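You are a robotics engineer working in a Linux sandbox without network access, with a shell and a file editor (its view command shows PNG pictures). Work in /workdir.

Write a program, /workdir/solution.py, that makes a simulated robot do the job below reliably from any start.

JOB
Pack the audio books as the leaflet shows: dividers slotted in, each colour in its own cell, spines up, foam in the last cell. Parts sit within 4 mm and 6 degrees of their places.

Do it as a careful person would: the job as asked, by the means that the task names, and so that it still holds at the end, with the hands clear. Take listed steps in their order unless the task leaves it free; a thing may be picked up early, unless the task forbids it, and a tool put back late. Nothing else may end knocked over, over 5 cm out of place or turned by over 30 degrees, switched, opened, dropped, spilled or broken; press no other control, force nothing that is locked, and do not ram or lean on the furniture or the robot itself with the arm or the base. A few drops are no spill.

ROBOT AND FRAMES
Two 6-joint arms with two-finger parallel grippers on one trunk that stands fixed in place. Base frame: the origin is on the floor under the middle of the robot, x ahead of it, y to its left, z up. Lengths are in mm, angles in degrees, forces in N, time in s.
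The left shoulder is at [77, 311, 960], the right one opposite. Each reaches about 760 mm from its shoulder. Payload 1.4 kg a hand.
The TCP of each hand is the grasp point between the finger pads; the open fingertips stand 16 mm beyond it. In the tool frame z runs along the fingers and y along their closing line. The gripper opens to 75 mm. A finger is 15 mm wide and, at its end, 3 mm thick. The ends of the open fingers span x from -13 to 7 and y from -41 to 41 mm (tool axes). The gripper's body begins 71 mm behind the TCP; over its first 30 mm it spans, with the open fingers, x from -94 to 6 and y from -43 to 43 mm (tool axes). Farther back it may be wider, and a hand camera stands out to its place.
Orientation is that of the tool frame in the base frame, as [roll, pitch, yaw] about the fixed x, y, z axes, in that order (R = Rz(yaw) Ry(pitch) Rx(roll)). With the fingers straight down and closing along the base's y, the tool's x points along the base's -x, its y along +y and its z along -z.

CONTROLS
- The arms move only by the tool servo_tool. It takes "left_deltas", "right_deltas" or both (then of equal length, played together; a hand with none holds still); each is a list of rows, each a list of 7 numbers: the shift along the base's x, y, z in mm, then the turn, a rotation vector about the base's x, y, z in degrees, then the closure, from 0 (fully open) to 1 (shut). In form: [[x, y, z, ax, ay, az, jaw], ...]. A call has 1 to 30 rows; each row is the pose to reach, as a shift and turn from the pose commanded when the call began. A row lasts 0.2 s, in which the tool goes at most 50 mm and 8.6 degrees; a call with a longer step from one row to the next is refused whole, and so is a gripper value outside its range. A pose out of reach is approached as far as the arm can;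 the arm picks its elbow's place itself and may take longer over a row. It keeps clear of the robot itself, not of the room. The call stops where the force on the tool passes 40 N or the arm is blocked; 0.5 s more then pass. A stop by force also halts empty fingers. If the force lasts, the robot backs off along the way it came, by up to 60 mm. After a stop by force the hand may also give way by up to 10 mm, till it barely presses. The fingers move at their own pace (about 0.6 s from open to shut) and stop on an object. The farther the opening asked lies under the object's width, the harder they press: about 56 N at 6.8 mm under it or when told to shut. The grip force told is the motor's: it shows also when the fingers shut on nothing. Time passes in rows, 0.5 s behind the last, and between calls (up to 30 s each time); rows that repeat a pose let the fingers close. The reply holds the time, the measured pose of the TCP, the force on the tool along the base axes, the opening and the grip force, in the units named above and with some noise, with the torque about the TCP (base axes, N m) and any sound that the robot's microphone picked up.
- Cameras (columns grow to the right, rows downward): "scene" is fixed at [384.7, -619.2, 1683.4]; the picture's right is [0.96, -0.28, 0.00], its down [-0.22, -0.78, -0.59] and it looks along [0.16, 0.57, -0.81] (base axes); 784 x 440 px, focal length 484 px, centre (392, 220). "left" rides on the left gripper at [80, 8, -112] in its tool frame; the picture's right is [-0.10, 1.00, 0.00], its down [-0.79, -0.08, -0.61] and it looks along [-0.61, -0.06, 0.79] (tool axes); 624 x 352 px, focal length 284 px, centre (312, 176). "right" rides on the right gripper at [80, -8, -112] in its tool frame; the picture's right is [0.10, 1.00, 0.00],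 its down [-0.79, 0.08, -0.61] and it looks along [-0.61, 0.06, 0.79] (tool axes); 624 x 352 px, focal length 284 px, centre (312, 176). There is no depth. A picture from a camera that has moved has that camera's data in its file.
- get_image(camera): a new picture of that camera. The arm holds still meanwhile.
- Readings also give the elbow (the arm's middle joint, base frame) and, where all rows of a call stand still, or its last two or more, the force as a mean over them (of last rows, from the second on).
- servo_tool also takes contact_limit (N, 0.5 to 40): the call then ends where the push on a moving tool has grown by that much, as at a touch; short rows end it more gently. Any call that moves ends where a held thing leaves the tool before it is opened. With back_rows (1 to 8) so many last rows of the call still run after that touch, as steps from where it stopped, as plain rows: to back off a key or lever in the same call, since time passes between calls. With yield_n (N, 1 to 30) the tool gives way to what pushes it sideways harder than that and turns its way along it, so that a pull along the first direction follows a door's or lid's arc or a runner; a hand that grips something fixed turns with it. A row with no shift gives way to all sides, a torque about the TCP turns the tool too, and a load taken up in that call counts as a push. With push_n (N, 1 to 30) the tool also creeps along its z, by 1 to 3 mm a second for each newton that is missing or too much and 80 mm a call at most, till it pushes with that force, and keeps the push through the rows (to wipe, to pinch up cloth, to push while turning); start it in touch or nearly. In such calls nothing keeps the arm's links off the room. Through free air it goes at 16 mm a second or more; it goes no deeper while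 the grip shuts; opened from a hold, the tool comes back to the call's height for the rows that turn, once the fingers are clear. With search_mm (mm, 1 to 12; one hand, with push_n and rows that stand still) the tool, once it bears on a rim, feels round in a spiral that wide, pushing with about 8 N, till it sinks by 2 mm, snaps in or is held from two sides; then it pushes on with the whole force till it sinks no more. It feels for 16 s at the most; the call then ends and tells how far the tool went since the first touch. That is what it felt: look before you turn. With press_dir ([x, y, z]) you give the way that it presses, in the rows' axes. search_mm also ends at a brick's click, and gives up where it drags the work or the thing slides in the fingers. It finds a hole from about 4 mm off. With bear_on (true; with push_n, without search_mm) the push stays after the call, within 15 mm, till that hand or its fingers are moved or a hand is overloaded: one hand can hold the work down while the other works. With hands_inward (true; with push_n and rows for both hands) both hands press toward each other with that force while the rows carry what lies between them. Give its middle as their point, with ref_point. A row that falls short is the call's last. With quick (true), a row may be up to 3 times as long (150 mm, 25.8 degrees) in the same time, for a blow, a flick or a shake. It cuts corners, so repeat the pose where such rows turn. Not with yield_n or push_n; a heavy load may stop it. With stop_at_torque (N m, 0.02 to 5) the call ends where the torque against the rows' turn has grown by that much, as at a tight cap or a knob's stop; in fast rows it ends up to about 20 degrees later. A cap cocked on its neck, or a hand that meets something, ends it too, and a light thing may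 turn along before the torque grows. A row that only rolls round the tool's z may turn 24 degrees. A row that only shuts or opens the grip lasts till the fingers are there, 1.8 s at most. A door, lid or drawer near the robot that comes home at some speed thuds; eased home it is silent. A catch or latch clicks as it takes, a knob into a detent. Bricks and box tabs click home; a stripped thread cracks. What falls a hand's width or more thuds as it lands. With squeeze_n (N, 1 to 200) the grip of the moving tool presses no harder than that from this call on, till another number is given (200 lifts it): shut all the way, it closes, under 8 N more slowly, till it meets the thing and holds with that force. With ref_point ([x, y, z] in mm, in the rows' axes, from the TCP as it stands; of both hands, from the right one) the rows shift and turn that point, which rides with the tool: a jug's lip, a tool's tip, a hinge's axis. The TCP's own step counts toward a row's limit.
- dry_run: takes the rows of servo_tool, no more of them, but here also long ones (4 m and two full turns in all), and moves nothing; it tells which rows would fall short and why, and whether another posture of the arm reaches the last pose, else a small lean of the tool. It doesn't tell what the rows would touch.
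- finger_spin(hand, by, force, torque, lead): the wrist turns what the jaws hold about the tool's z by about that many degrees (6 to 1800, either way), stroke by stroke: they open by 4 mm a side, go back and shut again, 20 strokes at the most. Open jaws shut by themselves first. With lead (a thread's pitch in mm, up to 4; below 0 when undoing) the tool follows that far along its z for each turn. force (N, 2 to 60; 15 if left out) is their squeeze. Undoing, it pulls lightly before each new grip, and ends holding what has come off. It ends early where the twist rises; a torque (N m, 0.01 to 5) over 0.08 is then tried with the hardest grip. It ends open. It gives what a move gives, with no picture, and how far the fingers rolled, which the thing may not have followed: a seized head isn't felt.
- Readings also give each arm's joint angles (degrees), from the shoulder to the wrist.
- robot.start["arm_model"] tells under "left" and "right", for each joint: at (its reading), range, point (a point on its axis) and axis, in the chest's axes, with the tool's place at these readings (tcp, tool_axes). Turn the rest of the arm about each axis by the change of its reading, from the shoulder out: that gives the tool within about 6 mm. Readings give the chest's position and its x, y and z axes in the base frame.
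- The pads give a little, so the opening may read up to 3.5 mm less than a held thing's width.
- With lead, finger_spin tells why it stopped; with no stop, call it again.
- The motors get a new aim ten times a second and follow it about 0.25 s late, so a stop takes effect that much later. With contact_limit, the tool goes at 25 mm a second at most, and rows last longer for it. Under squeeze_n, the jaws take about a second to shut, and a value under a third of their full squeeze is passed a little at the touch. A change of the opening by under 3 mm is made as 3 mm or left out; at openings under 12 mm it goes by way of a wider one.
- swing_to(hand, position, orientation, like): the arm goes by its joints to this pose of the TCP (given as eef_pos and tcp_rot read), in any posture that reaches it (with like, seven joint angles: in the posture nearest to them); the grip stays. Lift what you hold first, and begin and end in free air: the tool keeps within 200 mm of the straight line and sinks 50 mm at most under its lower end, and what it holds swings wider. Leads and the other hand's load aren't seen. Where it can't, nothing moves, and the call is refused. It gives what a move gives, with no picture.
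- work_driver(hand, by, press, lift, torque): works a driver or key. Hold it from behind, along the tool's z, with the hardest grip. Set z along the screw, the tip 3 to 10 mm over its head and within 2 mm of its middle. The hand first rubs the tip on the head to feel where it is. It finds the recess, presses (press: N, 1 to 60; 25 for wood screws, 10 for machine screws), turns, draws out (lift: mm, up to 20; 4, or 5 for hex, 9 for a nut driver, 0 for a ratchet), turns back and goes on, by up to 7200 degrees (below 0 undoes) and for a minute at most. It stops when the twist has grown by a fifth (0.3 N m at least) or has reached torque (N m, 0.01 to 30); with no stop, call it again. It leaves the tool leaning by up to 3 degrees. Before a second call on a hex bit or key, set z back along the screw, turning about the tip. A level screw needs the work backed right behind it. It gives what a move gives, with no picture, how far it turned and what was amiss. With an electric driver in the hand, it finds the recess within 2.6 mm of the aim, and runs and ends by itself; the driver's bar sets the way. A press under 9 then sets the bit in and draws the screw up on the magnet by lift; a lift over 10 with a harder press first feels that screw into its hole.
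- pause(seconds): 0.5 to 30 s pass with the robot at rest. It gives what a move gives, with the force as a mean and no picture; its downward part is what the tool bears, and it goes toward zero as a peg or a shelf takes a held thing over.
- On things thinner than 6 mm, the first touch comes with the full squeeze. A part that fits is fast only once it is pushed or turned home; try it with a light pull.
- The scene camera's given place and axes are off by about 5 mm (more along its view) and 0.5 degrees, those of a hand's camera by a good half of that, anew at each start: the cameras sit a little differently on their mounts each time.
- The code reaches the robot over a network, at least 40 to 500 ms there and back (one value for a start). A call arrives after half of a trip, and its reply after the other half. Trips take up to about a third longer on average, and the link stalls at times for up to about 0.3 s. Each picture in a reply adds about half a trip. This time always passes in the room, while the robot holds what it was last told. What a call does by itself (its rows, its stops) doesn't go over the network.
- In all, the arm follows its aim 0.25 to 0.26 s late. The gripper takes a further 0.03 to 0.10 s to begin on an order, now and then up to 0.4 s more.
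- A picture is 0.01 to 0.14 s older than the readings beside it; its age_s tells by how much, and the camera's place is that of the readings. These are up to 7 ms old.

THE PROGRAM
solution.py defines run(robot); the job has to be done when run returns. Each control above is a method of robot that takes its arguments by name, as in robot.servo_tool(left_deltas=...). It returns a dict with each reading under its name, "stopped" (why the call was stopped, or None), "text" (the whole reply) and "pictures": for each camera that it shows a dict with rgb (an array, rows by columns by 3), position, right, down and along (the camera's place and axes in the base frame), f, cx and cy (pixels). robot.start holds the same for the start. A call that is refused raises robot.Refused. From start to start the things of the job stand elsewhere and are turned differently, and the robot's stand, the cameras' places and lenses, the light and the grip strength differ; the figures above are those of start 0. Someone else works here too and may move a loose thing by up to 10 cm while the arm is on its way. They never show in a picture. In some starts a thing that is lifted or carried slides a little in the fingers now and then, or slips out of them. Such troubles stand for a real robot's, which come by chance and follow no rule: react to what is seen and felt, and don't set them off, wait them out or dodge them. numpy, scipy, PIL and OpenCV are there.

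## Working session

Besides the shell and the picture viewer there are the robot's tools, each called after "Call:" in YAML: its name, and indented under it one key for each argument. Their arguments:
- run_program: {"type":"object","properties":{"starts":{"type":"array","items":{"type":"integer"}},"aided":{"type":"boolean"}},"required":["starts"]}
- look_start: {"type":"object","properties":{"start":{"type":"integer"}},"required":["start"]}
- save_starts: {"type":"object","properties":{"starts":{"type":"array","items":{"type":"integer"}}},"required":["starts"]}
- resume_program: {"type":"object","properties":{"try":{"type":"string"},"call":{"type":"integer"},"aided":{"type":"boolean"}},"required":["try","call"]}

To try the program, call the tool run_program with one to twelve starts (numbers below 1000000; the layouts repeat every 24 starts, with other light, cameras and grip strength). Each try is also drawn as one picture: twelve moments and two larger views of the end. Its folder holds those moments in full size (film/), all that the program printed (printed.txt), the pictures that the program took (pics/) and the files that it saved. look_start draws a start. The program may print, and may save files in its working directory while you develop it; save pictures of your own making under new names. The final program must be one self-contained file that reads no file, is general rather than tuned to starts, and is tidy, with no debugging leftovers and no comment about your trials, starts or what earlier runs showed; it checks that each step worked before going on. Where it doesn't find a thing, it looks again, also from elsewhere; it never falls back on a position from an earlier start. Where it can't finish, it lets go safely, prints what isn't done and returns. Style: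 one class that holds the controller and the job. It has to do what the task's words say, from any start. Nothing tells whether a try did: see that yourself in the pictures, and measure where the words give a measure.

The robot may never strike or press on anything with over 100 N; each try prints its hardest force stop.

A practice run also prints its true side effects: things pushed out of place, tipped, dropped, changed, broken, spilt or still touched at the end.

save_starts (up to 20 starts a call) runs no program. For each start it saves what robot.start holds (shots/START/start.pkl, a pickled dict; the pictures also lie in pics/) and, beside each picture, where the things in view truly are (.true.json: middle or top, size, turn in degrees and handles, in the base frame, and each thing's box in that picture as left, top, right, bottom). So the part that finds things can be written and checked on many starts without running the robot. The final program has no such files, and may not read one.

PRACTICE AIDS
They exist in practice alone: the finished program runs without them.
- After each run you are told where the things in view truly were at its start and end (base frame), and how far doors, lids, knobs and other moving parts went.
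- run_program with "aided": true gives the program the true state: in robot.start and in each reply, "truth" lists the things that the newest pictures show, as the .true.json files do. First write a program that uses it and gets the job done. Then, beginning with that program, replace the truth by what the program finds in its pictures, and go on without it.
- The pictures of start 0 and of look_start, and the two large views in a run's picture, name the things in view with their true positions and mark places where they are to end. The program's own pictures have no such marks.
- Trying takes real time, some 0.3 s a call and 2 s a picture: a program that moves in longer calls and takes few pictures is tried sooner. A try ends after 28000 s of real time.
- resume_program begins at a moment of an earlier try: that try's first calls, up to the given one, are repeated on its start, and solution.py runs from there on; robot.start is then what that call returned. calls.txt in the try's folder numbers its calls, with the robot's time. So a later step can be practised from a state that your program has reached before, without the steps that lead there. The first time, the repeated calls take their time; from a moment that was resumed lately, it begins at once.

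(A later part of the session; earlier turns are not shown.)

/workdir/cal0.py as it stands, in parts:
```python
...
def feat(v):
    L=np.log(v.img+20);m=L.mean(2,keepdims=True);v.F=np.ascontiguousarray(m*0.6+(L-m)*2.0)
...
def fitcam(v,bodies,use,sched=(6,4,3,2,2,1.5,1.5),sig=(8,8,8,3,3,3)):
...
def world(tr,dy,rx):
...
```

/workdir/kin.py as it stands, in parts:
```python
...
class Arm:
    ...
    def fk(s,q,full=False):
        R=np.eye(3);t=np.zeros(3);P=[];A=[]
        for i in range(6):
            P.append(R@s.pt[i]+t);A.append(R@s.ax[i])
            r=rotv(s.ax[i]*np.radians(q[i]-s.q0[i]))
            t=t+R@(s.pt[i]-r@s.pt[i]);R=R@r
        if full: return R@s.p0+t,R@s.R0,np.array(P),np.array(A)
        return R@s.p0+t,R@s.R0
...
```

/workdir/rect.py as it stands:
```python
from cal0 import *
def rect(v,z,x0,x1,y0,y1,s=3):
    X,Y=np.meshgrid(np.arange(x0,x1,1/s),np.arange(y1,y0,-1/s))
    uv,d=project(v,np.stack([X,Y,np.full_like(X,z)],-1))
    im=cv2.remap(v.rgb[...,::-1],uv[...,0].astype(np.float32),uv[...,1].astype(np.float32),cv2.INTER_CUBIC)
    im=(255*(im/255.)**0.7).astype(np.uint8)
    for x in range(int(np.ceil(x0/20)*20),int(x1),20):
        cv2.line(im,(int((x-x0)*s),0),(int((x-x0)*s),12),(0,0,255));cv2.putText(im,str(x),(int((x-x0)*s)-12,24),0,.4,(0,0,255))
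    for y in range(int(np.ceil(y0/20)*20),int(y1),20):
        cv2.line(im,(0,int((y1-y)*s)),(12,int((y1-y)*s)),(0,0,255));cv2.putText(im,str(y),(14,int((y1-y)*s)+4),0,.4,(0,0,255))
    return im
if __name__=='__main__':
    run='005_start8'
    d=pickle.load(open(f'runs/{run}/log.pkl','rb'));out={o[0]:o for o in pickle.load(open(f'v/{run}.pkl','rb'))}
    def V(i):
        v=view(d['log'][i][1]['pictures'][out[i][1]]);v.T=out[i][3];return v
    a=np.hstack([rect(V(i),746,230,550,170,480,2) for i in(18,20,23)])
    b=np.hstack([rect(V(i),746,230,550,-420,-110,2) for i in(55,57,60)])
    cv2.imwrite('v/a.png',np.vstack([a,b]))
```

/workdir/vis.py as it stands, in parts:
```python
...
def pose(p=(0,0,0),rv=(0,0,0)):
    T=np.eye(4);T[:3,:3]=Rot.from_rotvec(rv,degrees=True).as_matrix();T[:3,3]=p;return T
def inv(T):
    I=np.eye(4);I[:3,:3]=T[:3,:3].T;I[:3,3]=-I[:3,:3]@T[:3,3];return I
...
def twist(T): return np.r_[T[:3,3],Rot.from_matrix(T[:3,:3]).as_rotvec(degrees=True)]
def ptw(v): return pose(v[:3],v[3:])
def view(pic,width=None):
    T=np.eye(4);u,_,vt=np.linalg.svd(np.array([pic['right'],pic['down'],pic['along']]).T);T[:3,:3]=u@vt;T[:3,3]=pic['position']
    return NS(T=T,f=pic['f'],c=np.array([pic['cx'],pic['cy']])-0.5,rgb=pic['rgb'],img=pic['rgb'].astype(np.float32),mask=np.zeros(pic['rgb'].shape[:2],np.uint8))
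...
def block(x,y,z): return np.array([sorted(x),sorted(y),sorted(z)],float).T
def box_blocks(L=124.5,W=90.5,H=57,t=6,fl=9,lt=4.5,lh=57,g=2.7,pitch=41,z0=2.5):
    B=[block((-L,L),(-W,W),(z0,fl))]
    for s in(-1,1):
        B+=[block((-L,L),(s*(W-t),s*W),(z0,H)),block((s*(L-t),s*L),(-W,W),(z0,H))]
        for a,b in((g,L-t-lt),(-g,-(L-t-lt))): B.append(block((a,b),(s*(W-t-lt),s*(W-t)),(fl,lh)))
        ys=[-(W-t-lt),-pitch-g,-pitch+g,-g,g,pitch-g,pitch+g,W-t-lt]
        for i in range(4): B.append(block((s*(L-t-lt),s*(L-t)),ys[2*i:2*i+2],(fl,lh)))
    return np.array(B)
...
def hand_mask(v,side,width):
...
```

View /workdir/v/a.png

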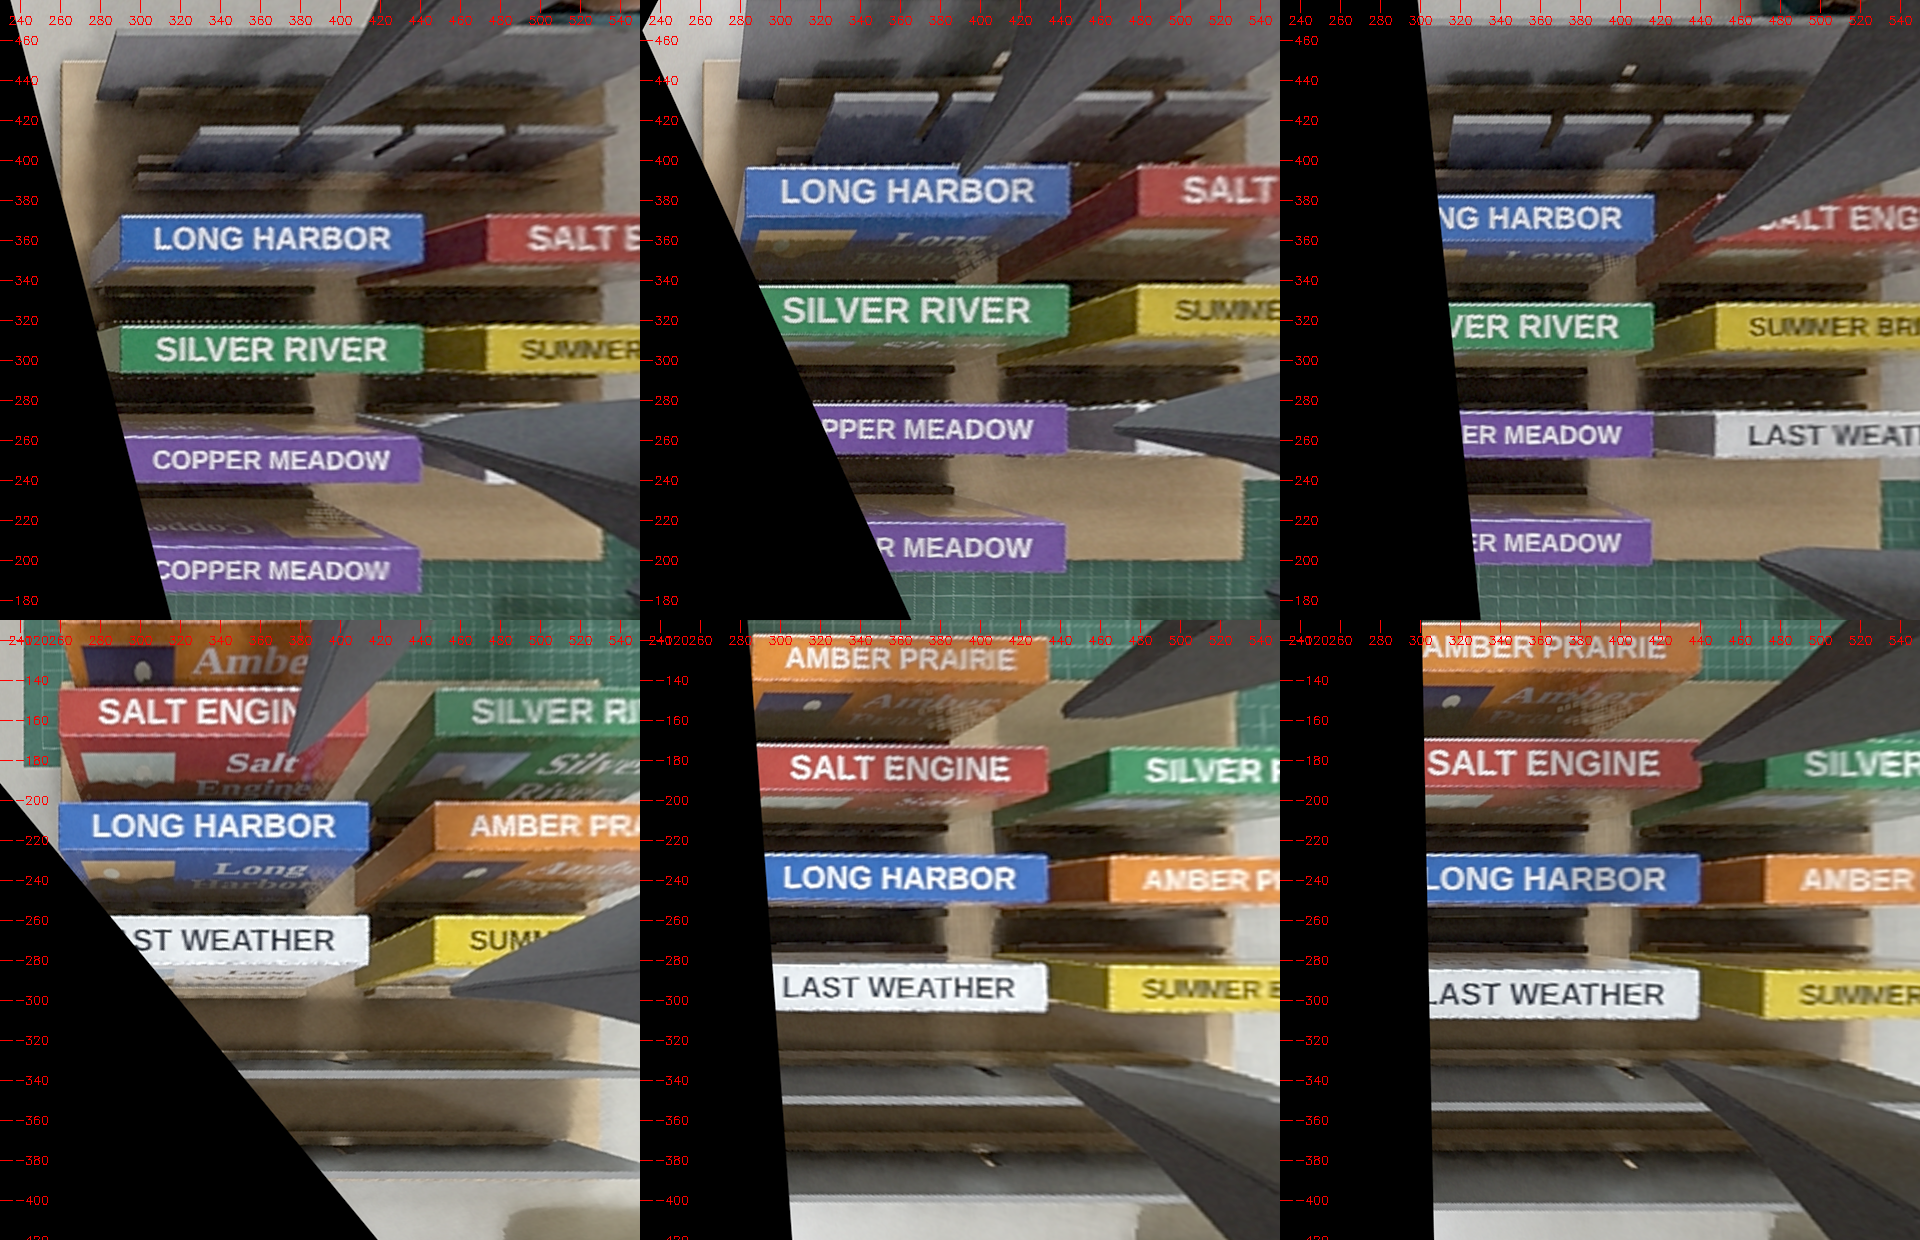

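```bash
cd /workdir; cat > t2.py <<'EOF'
from rect import *
def rectT(v,T,x0,x1,y0,y1,s):
    w=NS(**vars(v));w.T=inv(T)@v.T;return rect(w,0,x0,x1,y0,y1,s)
run='005_start12'
d=pickle.load(open(f'runs/{run}/log.pkl','rb'));out={o[0]:o for o in pickle.load(open(f'v/{run}.pkl','rb'))}
def V(i):
    v=view(d['log'][i][1]['pictures'][out[i][1]]);v.T=out[i][3];return v
sv=view(d['log'][0][1]['pictures']['scene'])
a=rect(sv,740,180,1080,-560,660,1)
b=np.vstack([rectT(V(9),pose([395,-115+12,746],[90,0,0]),-150,150,-20,80,3),rectT(V(25),pose([395,482-4,746],[90,0,0]),-150,150,-20,80,3),rect(V(33),810,500,800,180,400,3)[:620]])
cv2.imwrite('v/a.png',np.hstack([a,b]))
EOF
python3 t2.py
```

```text
(no output)
```

View /workdir/v/a.png

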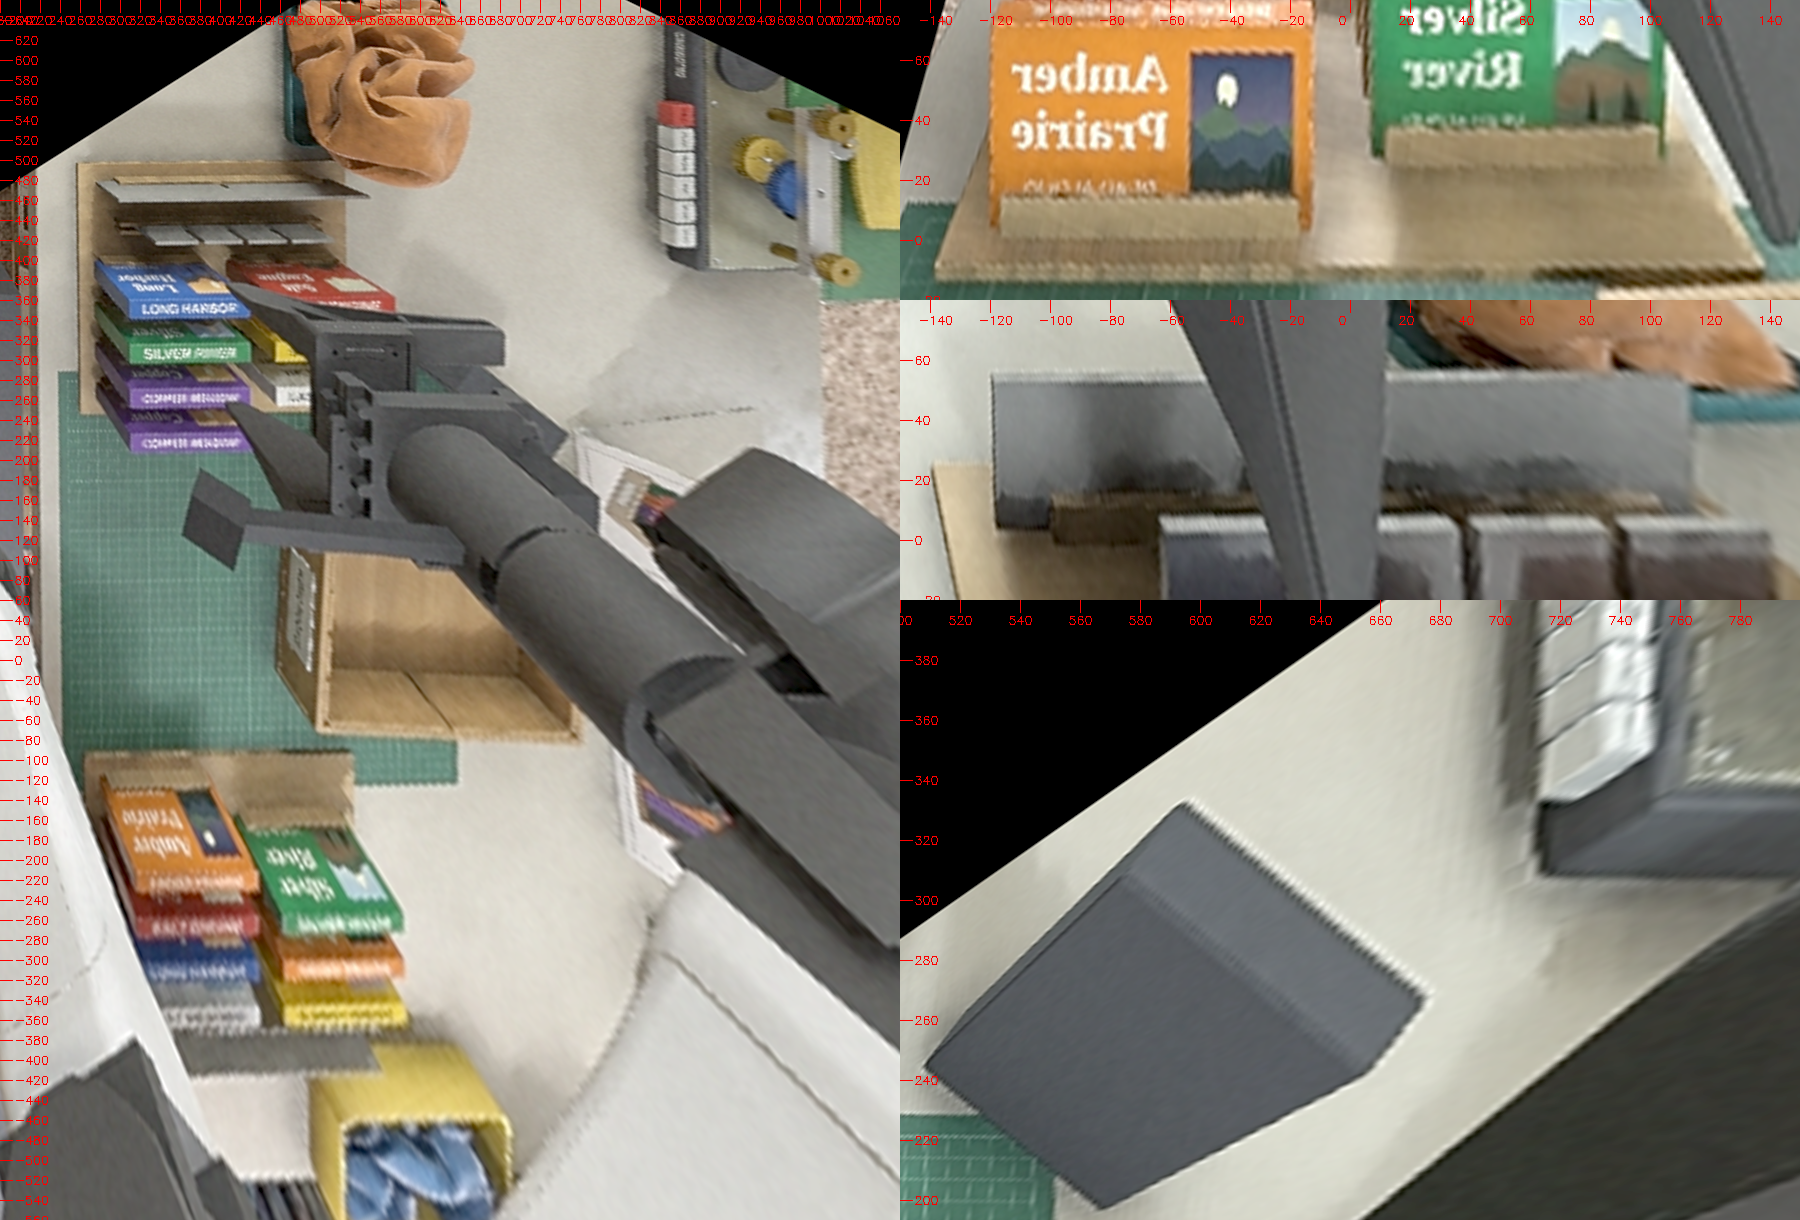

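```bash
cd /workdir; sed -i 's/def box_blocks(L=124.5,W=90.5,H=57,t=6,fl=9,lt=4.5,lh=57,g=2.7,pitch=41,z0=2.5)/def box_blocks(L=124,W=90.3,H=54,t=5.9,fl=7.5,lt=4.5,lh=54,g=2.5,pitch=41,z0=0)/' vis.py
cat > cal4.py <<'EOF'
from cal2 import *
import sys
def racks(dy,rx):
    B=[]
    for yc,sg in((325+dy,1),(-265+dy,-1)):
        bl=[block((-135,135),(-125,125),(0,6))]
        for k in range(4):
            for x in(-66,66):
                if k==0 and x>0: continue
                y=sg*(-100+40*k);bl.append(block((x-54.5,x+54.5),(y-8.5,y+8.5),(6,76)))
                for s in(-1,1): bl.append(block((x-50,x+50),(y+s*9.5,y+s*12.5),(6,20)))
        B.append(NS(T=pose([rx,yc,740]),blocks=np.array(bl)))
    return B
def F(arm,q):
    p,R=arm.fk(q);T=np.eye(4);T[:3,:3]=R;T[:3,3]=p;return T
def model(arm,O,Q):
    def pred(x,o,q): return F(arm,q+x[:6])@inv(F(arm,q))@o[2]@ptw(x[6:12])
    def res(x): return np.r_[np.concatenate([twist(inv(pred(x,o,q))@o[3])*[1,1,1,4,4,4] for o,q in zip(O,Q)]),x[:6]/3,x[6:9]/3,x[9:12]/.3]
    s=least_squares(res,np.zeros(12),loss='cauchy');return lambda o,q:pred(s.x,o,q)
if __name__=='__main__':
    run,dy=sys.argv[1],int(sys.argv[2])
    d=pickle.load(open(f'runs/{run}/log.pkl','rb'));out=pickle.load(open(f'v/{run}.pkl','rb'))
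    B=world(d['start']['truth'],dy,395)[:1]+racks(dy,395);new=[];rng=np.random.default_rng(0)
    for side in['left','right']:
        arm=Arm(d['start'],side);O=[o for o in out if o[1]==side];Q=[np.array(o[6][side+'_joint angles'])[arm.idx] for o in O];m=model(arm,O,Q)
        for o,q in zip(O,Q):
            v=view(d['log'][o[0]][1]['pictures'][side]);feat(v);hand_mask(v,side,o[6][side+'_gripper_width']);fs={}
            for name,use in(('box',B[:1]),('left',B[1:2]),('right',B[2:])):
                best=None
                for T in(o[3],m(o,q)):
                    v.T=T.copy();f=fitcam(v,B,use,sched=(5,3,2,1.5,1.5))
                    if f is not None and len(f.r)>250 and(best is None or f.inl>best[2]): best=(v.T,f.H,f.inl,len(f.r))
                if best: fs[name]=(inv(use[0].T)@best[0],*best[1:])
            new.append((o[0],side,o[2],q,fs,o[6]))
    pickle.dump((new,[b.T for b in B]),open(f'v/{run}_b.pkl','wb'))
EOF
export OMP_NUM_THREADS=1 OPENBLAS_NUM_THREADS=1; (python3 cal4.py 005_start12 50 & python3 cal4.py 005_start8 0; wait)
cat > cal5.py <<'EOF'
from cal4 import *
def gtorque(arm,q):
    p,R,P,A=arm.fk(q,True);hand=p+R@[-44,0,-110]
    ms=[(1.5,(P[1]+P[2])/2,1),(1.0,(P[2]+P[3])/2,2),(0.45,P[3],2),(0.4,P[4],3),(1.0,hand,5)]
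    return np.array([sum(np.cross(c-P[j],[0,0,-9.81*m])@A[j] for m,c,l in ms if l>=j)/1000 for j in range(6)])
for run in['005_start12','005_start8']:
  d=pickle.load(open(f'runs/{run}/log.pkl','rb'));new,TB=pickle.load(open(f'v/{run}_b.pkl','rb'));TB=dict(zip(['box','left','right'],TB))
  for side in['left','right']:
    arm=Arm(d['start'],side);O=[o for o in new if o[1]==side][:29];M=[]
    for i,_,T0,q,fs,rr in O:
        for n,(T,H,inl,N) in fs.items():
            C=np.linalg.inv(H/8+1e-4*np.eye(6))+np.diag([.3,.3,.3,.05,.05,.05])**2
            M.append((i,T0,q,n,T,np.linalg.cholesky(np.linalg.inv(C)).T,gtorque(arm,q),inv(F(arm,q))@T0))
    qm=np.mean([m[2] for m in M],0)
    for name,extra in(('offs',[]),('+sag',range(18,24)),('+gain',range(24,30)),('+sag+gain',range(18,30)),('all+base',range(18,36)),('all+quad',list(range(18,30))+list(range(36,42)))):
        idx=list(range(16))+list(extra);sig=np.r_[[3]*6,[3]*3,[.3]*3,[1,1,2,.4],1,1,[.5]*6,[3]*6,[3,3,3,.5,.5,.5],[3]*6]
        def res(y):
            x=np.zeros(42);x[idx]=y;r=[]
            for i,T0,q,n,T,L,g,Mo in M:
                u=(q-qm)/60;Tc=pose([60,300*(1 if side=='left' else -1),960])@ptw(x[30:36])@pose([-60,-300*(1 if side=='left' else -1),-960])@F(arm,q+x[:6]+x[18:24]*g+x[24:30]*u+x[36:42]*u*u)@Mo@ptw(x[6:12])
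                Tb=TB[n]@pose(x[12:15],[0,0,x[15]]) if n=='box' else TB[n]
                r.append(L@twist(inv(Tb@T)@Tc))
            res.x=x;return np.r_[np.concatenate(r),y/sig[idx]]
        s=least_squares(res,np.zeros(len(idx)),loss='soft_l1',max_nfev=25);res(s.x);x=res.x
        print(run,side,name,len(M),'cost %.0f'%s.cost,'off',x[:6],'mnt',x[6:12],'box',x[12:16],x[list(extra)])
EOF
python3 cal5.py
```

```text
005_start12 left offs 57 cost 523 off [ 0.64 -0.53  0.88 -3.36  0.16  0.65] mnt [  1.21  -3.82 -14.23  -0.8   -0.06  -0.12] box [2.67 0.59 1.17 0.04] []
005_start12 left +sag 57 cost 355 off [ 0.62 -4.54  2.75 -3.81  0.18  0.7 ] mnt [ 1.1  -2.4  -9.05 -0.06 -0.09 -0.05] box [1.49 1.23 1.76 0.05] [ 0.    0.2  -0.01 -0.06  0.19 -0.  ]
005_start12 left +gain 57 cost 300 off [ 0.31 -2.55  2.26 -3.14 -0.14  0.31] mnt [ 0.59 -3.01 -6.39 -0.28  0.03  0.05] box [ 2.19  0.97  1.45 -0.02] [ 0.73  1.7  -0.04 -0.43 -0.72  0.55]
005_start12 left +sag+gain 57 cost 294 off [ 0.31 -4.95  2.79 -3.37 -0.17  0.28] mnt [ 0.52 -1.97 -6.96 -0.21  0.05  0.05] box [ 2.33  0.76  1.49 -0.03] [-0.    0.24 -0.05 -0.07  0.02 -0.    0.79 -0.2   0.19 -0.02 -0.51  0.55]
005_start12 left all+base 57 cost 162 off [-0.42 -0.39 -0.17 -3.36 -0.61 -0.06] mnt [ 0.73  1.56 -4.78  0.06 -0.05 -0.02] box [0.83 0.25 2.14 0.18] [ -0.     0.05  -0.01   0.11  -0.01   0.    -0.14  -0.14  -0.14  -0.46  -0.78   0.17 -17.02  -1.94  -0.7    0.36  -0.6    0.01]
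005_start12 left all+quad 57 cost 285 off [ 0.37 -4.9   2.75 -3.3  -0.07  0.3 ] mnt [ 0.36 -1.62 -6.98 -0.35  0.05  0.05] box [ 2.29  0.79  1.57 -0.05] [ 0.    0.24 -0.04 -0.1   0.06 -0.    0.66 -0.17  0.18 -0.1  -1.58  0.52 -0.98 -0.29  0.19 -0.4  -3.69 -0.16]
005_start12 right offs 60 cost 217 off [ 0.84  0.22  0.23 -1.27  1.66  0.62] mnt [ 1.41  2.57 -1.71 -0.73 -0.25 -0.21] box [0.41 0.35 2.83 0.11] []
005_start12 right +sag 60 cost 200 off [ 0.87 -0.8   0.78 -1.36  1.62  0.65] mnt [ 1.55  2.37 -0.   -0.53 -0.32 -0.25] box [0.22 0.3  3.19 0.09] [ 0.    0.04 -0.02  0.07  0.07  0.  ]
005_start12 right +gain 60 cost 199 off [ 0.84 -0.43  1.03 -1.77  1.61  0.61] mnt [ 1.72  3.63 -0.76 -0.39 -0.31 -0.26] box [0.25 0.35 3.33 0.11] [ 0.04  0.35 -0.06  0.12  0.3  -0.13]
005_start12 right +sag+gain 60 cost 197 off [ 0.85 -1.19  1.33 -1.83  1.63  0.62] mnt [ 1.72  3.48 -0.62 -0.38 -0.32 -0.26] box [0.3  0.37 3.33 0.11] [ 0.    0.07 -0.06  0.22  0.02  0.    0.07 -0.11  0.1   0.34  0.33 -0.13]
005_start12 right all+base 60 cost 187 off [ 0.77 -0.54  1.94 -2.02  1.57  0.64] mnt [ 0.43  2.67  0.57 -0.23 -0.14 -0.1 ] box [0.42 0.66 3.72 0.13] [ 0.    0.06 -0.14  0.4   0.02  0.    0.16  0.02  0.09  0.32  0.28 -0.06 -1.08  1.05  0.84  0.03 -0.71  0.02]
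005_start12 right all+quad 60 cost 189 off [ 0.79 -0.32  1.04 -2.01  1.61  0.7 ] mnt [ 1.59  3.55 -1.17 -0.2  -0.28 -0.23] box [0.34 0.06 3.63 0.1 ] [ 0.   -0.01 -0.    0.25  0.03  0.   -0.05  0.55  0.04  0.31  1.   -0.24  1.19 -0.31  0.13 -1.17  1.16 -0.33]
005_start8 left offs 60 cost 304 off [-0.46  0.5   0.4  -0.83 -0.92  5.26] mnt [ 3.98 -0.26 -6.31 -0.71 -0.29 -0.39] box [1.18 0.37 1.86 0.42] []
005_start8 left +sag 60 cost 238 off [-0.43 -1.33  0.17 -0.91 -0.88  5.29] mnt [ 3.52 -2.01 -2.27 -0.49 -0.23 -0.38] box [0.53 0.68 2.37 0.45] [ 0.    0.07  0.12  0.53  0.66 -0.  ]
005_start8 left +gain 60 cost 209 off [-0.71 -0.59  1.18 -0.85 -1.08  5.01] mnt [ 2.46 -1.33 -2.77 -0.52 -0.18 -0.31] box [0.47 1.21 2.75 0.42] [ 0.37 -0.23 -0.76 -0.6  -0.12  0.28]
005_start8 left +sag+gain 60 cost 202 off [-0.69 -0.96  1.14 -1.15 -1.09  5.04] mnt [ 2.52 -1.2  -2.57 -0.47 -0.16 -0.28] box [0.57 1.12 2.76 0.42] [-0.    0.03  0.01  0.54 -0.02  0.    0.4  -0.04 -0.36  0.05 -0.09  0.27]
005_start8 left all+base 60 cost 171 off [-0.41  0.2   0.3  -0.96 -1.32  5.45] mnt [ 1.25 -2.15 -0.61 -0.32 -0.13 -0.23] box [0.12 1.19 2.88 0.48] [ 0.   -0.    0.02  0.46 -0.02  0.   -0.1   0.21 -0.02  0.07 -0.47  0.08 -3.07  4.39  1.47  0.2  -0.47  0.01]
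005_start8 left all+quad 60 cost 199 off [-0.69  0.56  0.57 -1.18 -1.06  5.04] mnt [ 2.47 -1.21 -2.78 -0.51 -0.18 -0.3 ] box [0.47 1.22 2.79 0.42] [-0.   -0.12  0.1   0.66 -0.01  0.    0.36  1.39 -0.24  0.24 -0.21  0.26 -0.11 -0.44 -0.06 -0.37 -0.37 -0.02]
005_start8 right offs 62 cost 210 off [-0.08  0.31  0.28 -1.01 -0.98 -2.55] mnt [ 2.61  0.32 -2.26 -0.26 -0.09 -0.18] box [0.71 0.7  2.13 0.53] []
005_start8 right +sag 62 cost 159 off [-0.1  -0.86 -0.55 -0.88 -0.98 -2.54] mnt [ 2.75 -0.82  0.58 -0.35 -0.11 -0.19] box [0.32 0.13 2.3  0.53] [ 0.    0.05  0.2   0.16  1.43 -0.  ]
005_start8 right +gain 62 cost 164 off [-0.14 -0.28  0.82 -0.88 -1.02 -2.56] mnt [ 3.    0.15  0.16 -0.48 -0.16 -0.26] box [0.34 0.09 2.41 0.51] [ 0.06 -0.01 -0.37 -0.4  -1.05  0.14]
005_start8 right +sag+gain 62 cost 153 off [-0.12 -1.28 -0.29 -0.74 -0.99 -2.53] mnt [ 2.89 -0.98  1.08 -0.44 -0.13 -0.22] box [0.38 0.24 2.24 0.51] [-0.    0.09  0.15  0.2  -0.01 -0.    0.13 -0.36  0.01 -0.03 -0.95  0.14]
005_start8 right all+base 62 cost 140 off [-0.38 -0.62 -0.24 -0.86 -1.03 -2.78] mnt [ 1.27 -0.89  1.95 -0.27  0.04 -0.02] box [0.33 0.3  2.59 0.53] [ 0.    0.05  0.1   0.39  0.01  0.    0.16 -0.24 -0.08 -0.02 -0.8   0.14 -3.    2.24  0.01 -0.11 -0.32 -0.01]
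005_start8 right all+quad 62 cost 151 off [-0.1  -0.92 -1.31 -0.65 -0.97 -2.51] mnt [ 2.77 -0.98  1.08 -0.42 -0.13 -0.21] box [0.33 0.22 2.25 0.52] [-0.    0.05  0.32 -0.07 -0.01 -0.    0.09  0.01  0.02 -0.14 -0.99  0.1  -0.14 -0.37  0.19  0.1  -0.35 -0.08]
```

```bash
cd /workdir && ls -la && cat kin.py && cat exlib.py && cat vis.py
```

```text
total 120
drwxr-xr-x  7 agent agent  4096 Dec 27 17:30 .
drwxr-xr-x 22 root  root   4096 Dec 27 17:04 ..
-rw-r--r--  1 agent agent   985 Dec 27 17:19 an1.py
-rw-r--r--  1 agent agent  4116 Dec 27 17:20 cal0.py
-rw-r--r--  1 agent agent   616 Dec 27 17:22 cal1.py
-rw-r--r--  1 agent agent  1404 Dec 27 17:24 cal2.py
-rw-r--r--  1 agent agent  1872 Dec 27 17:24 cal3.py
-rw-r--r--  1 agent agent  1987 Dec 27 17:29 cal4.py
-rw-r--r--  1 agent agent  1872 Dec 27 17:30 cal5.py
-rw-r--r--  1 agent agent   428 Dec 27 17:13 crop.py
-rw-r--r--  1 agent agent  1580 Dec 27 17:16 ex2.py
-rw-r--r--  1 agent agent  1182 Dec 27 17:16 exlib.py
-rw-r--r--  1 agent agent  1111 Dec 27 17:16 geo0.py
-rw-r--r--  1 agent agent  1658 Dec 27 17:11 kin.py
-rw-r--r--  1 agent agent   587 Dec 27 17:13 mont.py
drwxr-xr-x  2 agent agent  4096 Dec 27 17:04 pics
-rw-r--r--  1 agent agent  1141 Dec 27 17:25 rect.py
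drwxr-xr-x  6 agent agent  4096 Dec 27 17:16 runs
drwxr-xr-x 26 agent agent  4096 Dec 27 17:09 shots
-rw-r--r--  1 agent agent  4420 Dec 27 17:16 solution.py
drwxr-xr-x  3 agent agent  4096 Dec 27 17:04 start0
-rw-r--r--  1 agent agent  1340 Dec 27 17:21 t1.py
-rw-r--r--  1 agent agent   625 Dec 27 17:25 t2.py
drwxr-xr-x  2 agent agent 12288 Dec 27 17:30 v
-rw-r--r--  1 agent agent  4906 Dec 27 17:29 vis.py
import numpy as np, pickle
from scipy.spatial.transform import Rotation as Rot
from scipy.optimize import least_squares
def rotv(v): return Rot.from_rotvec(v).as_matrix()
class Arm:
    def __init__(s,start,side):
        m=start['arm_model'][side]
        C=np.array(start['chest axes']).T; c=np.array(start['chest position'])
        s.idx=[0,1,3,4,5,6]
        s.q0=np.array(m['at'])[s.idx]; s.rng=np.array(m['range'])[s.idx]
        s.pt=np.array(m['point'])[s.idx]@C.T+c
        ax=np.array(m['axis'])[s.idx]@C.T; s.ax=ax/np.linalg.norm(ax,axis=1)[:,None]
        s.p0=C@np.array(m['tcp'])+c; s.R0=C@np.array(m['tool_axes']).T
    def fk(s,q,full=False):
        R=np.eye(3);t=np.zeros(3);P=[];A=[]
        for i in range(6):
            P.append(R@s.pt[i]+t);A.append(R@s.ax[i])
            r=rotv(s.ax[i]*np.radians(q[i]-s.q0[i]))
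            t=t+R@(s.pt[i]-r@s.pt[i]);R=R@r
        if full: return R@s.p0+t,R@s.R0,np.array(P),np.array(A)
        return R@s.p0+t,R@s.R0
    def ik(s,p,R,q=None,margin=0):
        q=s.q0.copy() if q is None else q.copy()
        lo=s.rng[:,0]+margin;hi=s.rng[:,1]-margin
        for it in range(60):
            pp,RR,P,A=s.fk(q,True)
            e=np.r_[p-pp,200*Rot.from_matrix(R@RR.T).as_rotvec()]
            if np.linalg.norm(e)<0.05: break
            J=np.vstack([np.cross(A,pp-P).T,200*A.T])
            dq=np.degrees(np.linalg.solve(J.T@J+25*np.eye(6),J.T@e))
            dq*=min(1,20/np.abs(dq).max())
            q=np.clip(q+dq,lo,hi)
        return q,np.linalg.norm(e)
def toolR(az,tilt):
    R0=np.array([[-1,0,0],[0,1,0],[0,0,-1.]])
    return rotv([0,0,np.radians(az)])@rotv([0,-np.radians(tilt),0])@R0
class Ex:
    def __init__(s,robot):
        s.robot=robot;s.r=robot.start;s.log=[];s.moves=[]
        s.cmd={a:s.pose(a) for a in ['left','right']}
        s.arm={a:Arm(robot.start,a) for a in ['left','right']}
        s.jaw={'left':0,'right':0}
    def pose(s,side):
        r=s.r; return np.array(r[side+'_eef_pos']),Rot.from_euler('xyz',r[side+'_tcp_rot'],degrees=True).as_matrix()
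    def go(s,side,p,R,jaw=None,hold=0,step=35,**kw):
        if jaw is not None: s.jaw[side]=jaw
        p0,R0=s.cmd[side]; d=np.array(p)-p0; w=np.degrees(Rot.from_matrix(R@R0.T).as_rotvec())
        n=int(max(np.linalg.norm(d)/step,np.linalg.norm(w)/7))+1
        rows=[[*(d*min(i+1,n)/n),*(w*min(i+1,n)/n),s.jaw[side]] for i in range(n+hold)]
        r=s.robot.servo_tool(**{side+'_deltas':rows},**kw); s.r=r; s.cmd[side]=(np.array(p,float),R)
        s.moves.append((side,np.array(p,float),R,{k:v for k,v in r.items()}))
        if r['stopped']: print('STOP',r['text'])
        return r
    def pic(s,cam):
        r=s.robot.get_image(camera=cam); s.log.append((cam,r,s.r)); return r
    def save(s):
        pickle.dump(dict(log=s.log,moves=s.moves,start=s.robot.start),open('log.pkl','wb'))
import numpy as np, cv2, pickle, itertools
from scipy.spatial.transform import Rotation as Rot
from scipy.ndimage import map_coordinates
from types import SimpleNamespace as NS
def pose(p=(0,0,0),rv=(0,0,0)):
    T=np.eye(4);T[:3,:3]=Rot.from_rotvec(rv,degrees=True).as_matrix();T[:3,3]=p;return T
def inv(T):
    I=np.eye(4);I[:3,:3]=T[:3,:3].T;I[:3,3]=-I[:3,:3]@T[:3,3];return I
def app(T,X): return np.asarray(X,float)@T[:3,:3].T+T[:3,3]
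def twist(T): return np.r_[T[:3,3],Rot.from_matrix(T[:3,:3]).as_rotvec(degrees=True)]
def ptw(v): return pose(v[:3],v[3:])
def view(pic,width=None):
    T=np.eye(4);u,_,vt=np.linalg.svd(np.array([pic['right'],pic['down'],pic['along']]).T);T[:3,:3]=u@vt;T[:3,3]=pic['position']
    return NS(T=T,f=pic['f'],c=np.array([pic['cx'],pic['cy']])-0.5,rgb=pic['rgb'],img=pic['rgb'].astype(np.float32),mask=np.zeros(pic['rgb'].shape[:2],np.uint8))
def project(v,X):
    Y=app(inv(v.T),X);return v.f*Y[...,:2]/np.maximum(Y[...,2:],1e-3)+v.c,Y[...,2]
def rays(v,uv): return np.c_[(uv-v.c)/v.f,np.ones(len(uv))]@v.T[:3,:3].T
def block(x,y,z): return np.array([sorted(x),sorted(y),sorted(z)],float).T
def box_blocks(L=124,W=90.3,H=54,t=5.9,fl=7.5,lt=4.5,lh=54,g=2.5,pitch=41,z0=0):
    B=[block((-L,L),(-W,W),(z0,fl))]
    for s in(-1,1):
        B+=[block((-L,L),(s*(W-t),s*W),(z0,H)),block((s*(L-t),s*L),(-W,W),(z0,H))]
        for a,b in((g,L-t-lt),(-g,-(L-t-lt))): B.append(block((a,b),(s*(W-t-lt),s*(W-t)),(fl,lh)))
        ys=[-(W-t-lt),-pitch-g,-pitch+g,-g,g,pitch-g,pitch+g,W-t-lt]
        for i in range(4): B.append(block((s*(L-t-lt),s*(L-t)),ys[2*i:2*i+2],(fl,lh)))
    return np.array(B)
def cast(o,d,bodies):
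    depth=np.full(len(d),np.inf);who=np.full(len(d),-1);face=np.zeros(len(d),int)
    for k,b in enumerate(bodies):
        Ti=inv(b.T);oo=app(Ti,o);dd=d@Ti[:3,:3].T;dd=1/np.where(np.abs(dd)<1e-9,1e-9,dd)
        t0=(b.blocks[None,:,0]-oo)*dd[:,None];t1=(b.blocks[None,:,1]-oo)*dd[:,None]
        near=np.minimum(t0,t1);tn=near.max(2);tf=np.maximum(t0,t1).min(2)
        tn=np.where((tn<tf)&(tn>0),tn,np.inf);j=tn.argmin(1);i=np.arange(len(d));t=tn[i,j];hit=t<depth
        depth[hit]=t[hit];who[hit]=k;face[hit]=near[i,j].argmax(1)[hit]
    return depth,who,face
def edges_of(blocks):
    E=[]
    for b in blocks:
        for a in range(3):
            for i,j in itertools.product((0,1),(0,1)):
                p=b[0].copy();p[(a+1)%3]=b[i,(a+1)%3];p[(a+2)%3]=b[j,(a+2)%3];q=p.copy();q[a]=b[1,a];E.append((p,q))
    return np.array(E)
def samples(v,b,bodies,step=3.):
    E=edges_of(b.blocks);n=np.maximum(1,np.linalg.norm(E[:,1]-E[:,0],axis=1)//step).astype(int)
    e=np.repeat(np.arange(len(E)),n);fr=(np.concatenate([np.arange(k) for k in n])+0.5)/n[e]
    D=E[e,1]-E[e,0];X=E[e,0]+fr[:,None]*D;D/=np.linalg.norm(D,axis=1)[:,None]
    uv,z=project(v,app(b.T,X));t=project(v,app(b.T,X+D*0.1))[0]-uv;tl=np.linalg.norm(t,axis=1)
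    h,w=v.mask.shape
    ok=(z>20)&(uv>3).all(1)&(uv<[w-4,h-4]).all(1)&(tl>0.1*0.25*v.f/z)
    ok[ok]=v.mask[uv[ok,1].round().astype(int),uv[ok,0].round().astype(int)]==0
    X,D,uv,z,t,e,fr=X[ok],D[ok],uv[ok],z[ok],t[ok]/tl[ok,None],e[ok],fr[ok];nr=np.c_[-t[:,1],t[:,0]]
    o=v.T[:3,3];k=[i for i,x in enumerate(bodies) if x is b][0]
    da,wa,fa=cast(o,rays(v,uv-0.02*nr),bodies);db,wb,fb=cast(o,rays(v,uv+0.02*nr),bodies)
    ona=(np.abs(da-z)<0.5)&(wa==k);onb=(np.abs(db-z)<0.5)&(wb==k)
    ok=(ona|onb)&(np.minimum(da,db)>z-0.5)&~(ona&onb&(fa==fb))
    return NS(fr=fr[ok],X=X[ok],D=D[ok],uv=uv[ok],n=nr[ok],e=e[ok],wa=wa[ok],wb=wb[ok],fa=fa[ok],fb=fb[ok],ona=ona[ok],onb=onb[ok],z=z[ok],k=k)
def profile(img,uv,n,offs):
    t=np.c_[n[:,1],-n[:,0]];acc=0
    for k in(-1.5,-.5,.5,1.5):
        P=(uv+k*t)[:,None]+offs[None,:,None]*n[:,None]
        acc=acc+cv2.remap(img,P[...,0].astype(np.float32),P[...,1].astype(np.float32),cv2.INTER_CUBIC,borderMode=cv2.BORDER_REPLICATE)
    return acc/4
def hand_mask(v,side,width):
    sg=1 if side=='left' else -1
    M=np.eye(4);u,_,vt=np.linalg.svd(np.array([[-.1*sg,1,0],[-.79,-.08*sg,-.61],[-.61,-.06*sg,.79]]).T);M[:3,:3]=u@vt;M[:3,3]=[80,8*sg,-112]
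    c=NS(T=M,f=v.f,c=v.c);m=np.zeros_like(v.mask)
    for s in(-1,1):
        w=width/2
        P=[(x,s*(w+y),z) for x,y,z in[(7,0,16),(-13,0,16),(7,3,16),(-13,3,16),(7,0,-71),(7,25,-71),(-94,0,-71),(-94,25,-71),(7,25,-60),(7,25,-90)]]
        cv2.fillConvexPoly(m,cv2.convexHull(project(c,np.array(P,float))[0].round().astype(np.int32)),1)
    P=[(x,y,z) for x in(7,-94) for y in(-45,45) for z in(-68,-110)]
    cv2.fillConvexPoly(m,cv2.convexHull(project(c,np.array(P,float))[0].round().astype(np.int32)),1)
    v.mask=cv2.dilate(m,np.ones((17,17),np.uint8));return m
def draw(v,S,sc=3,col=(0,0,255),im=None):
    if im is None: im=cv2.resize(v.rgb[...,::-1],None,fx=sc,fy=sc,interpolation=cv2.INTER_CUBIC)
    for p in S: cv2.circle(im,tuple(((p+0.5)*sc*4-2).round().astype(int)),4,col,-1,cv2.LINE_AA,2)
    return im
```

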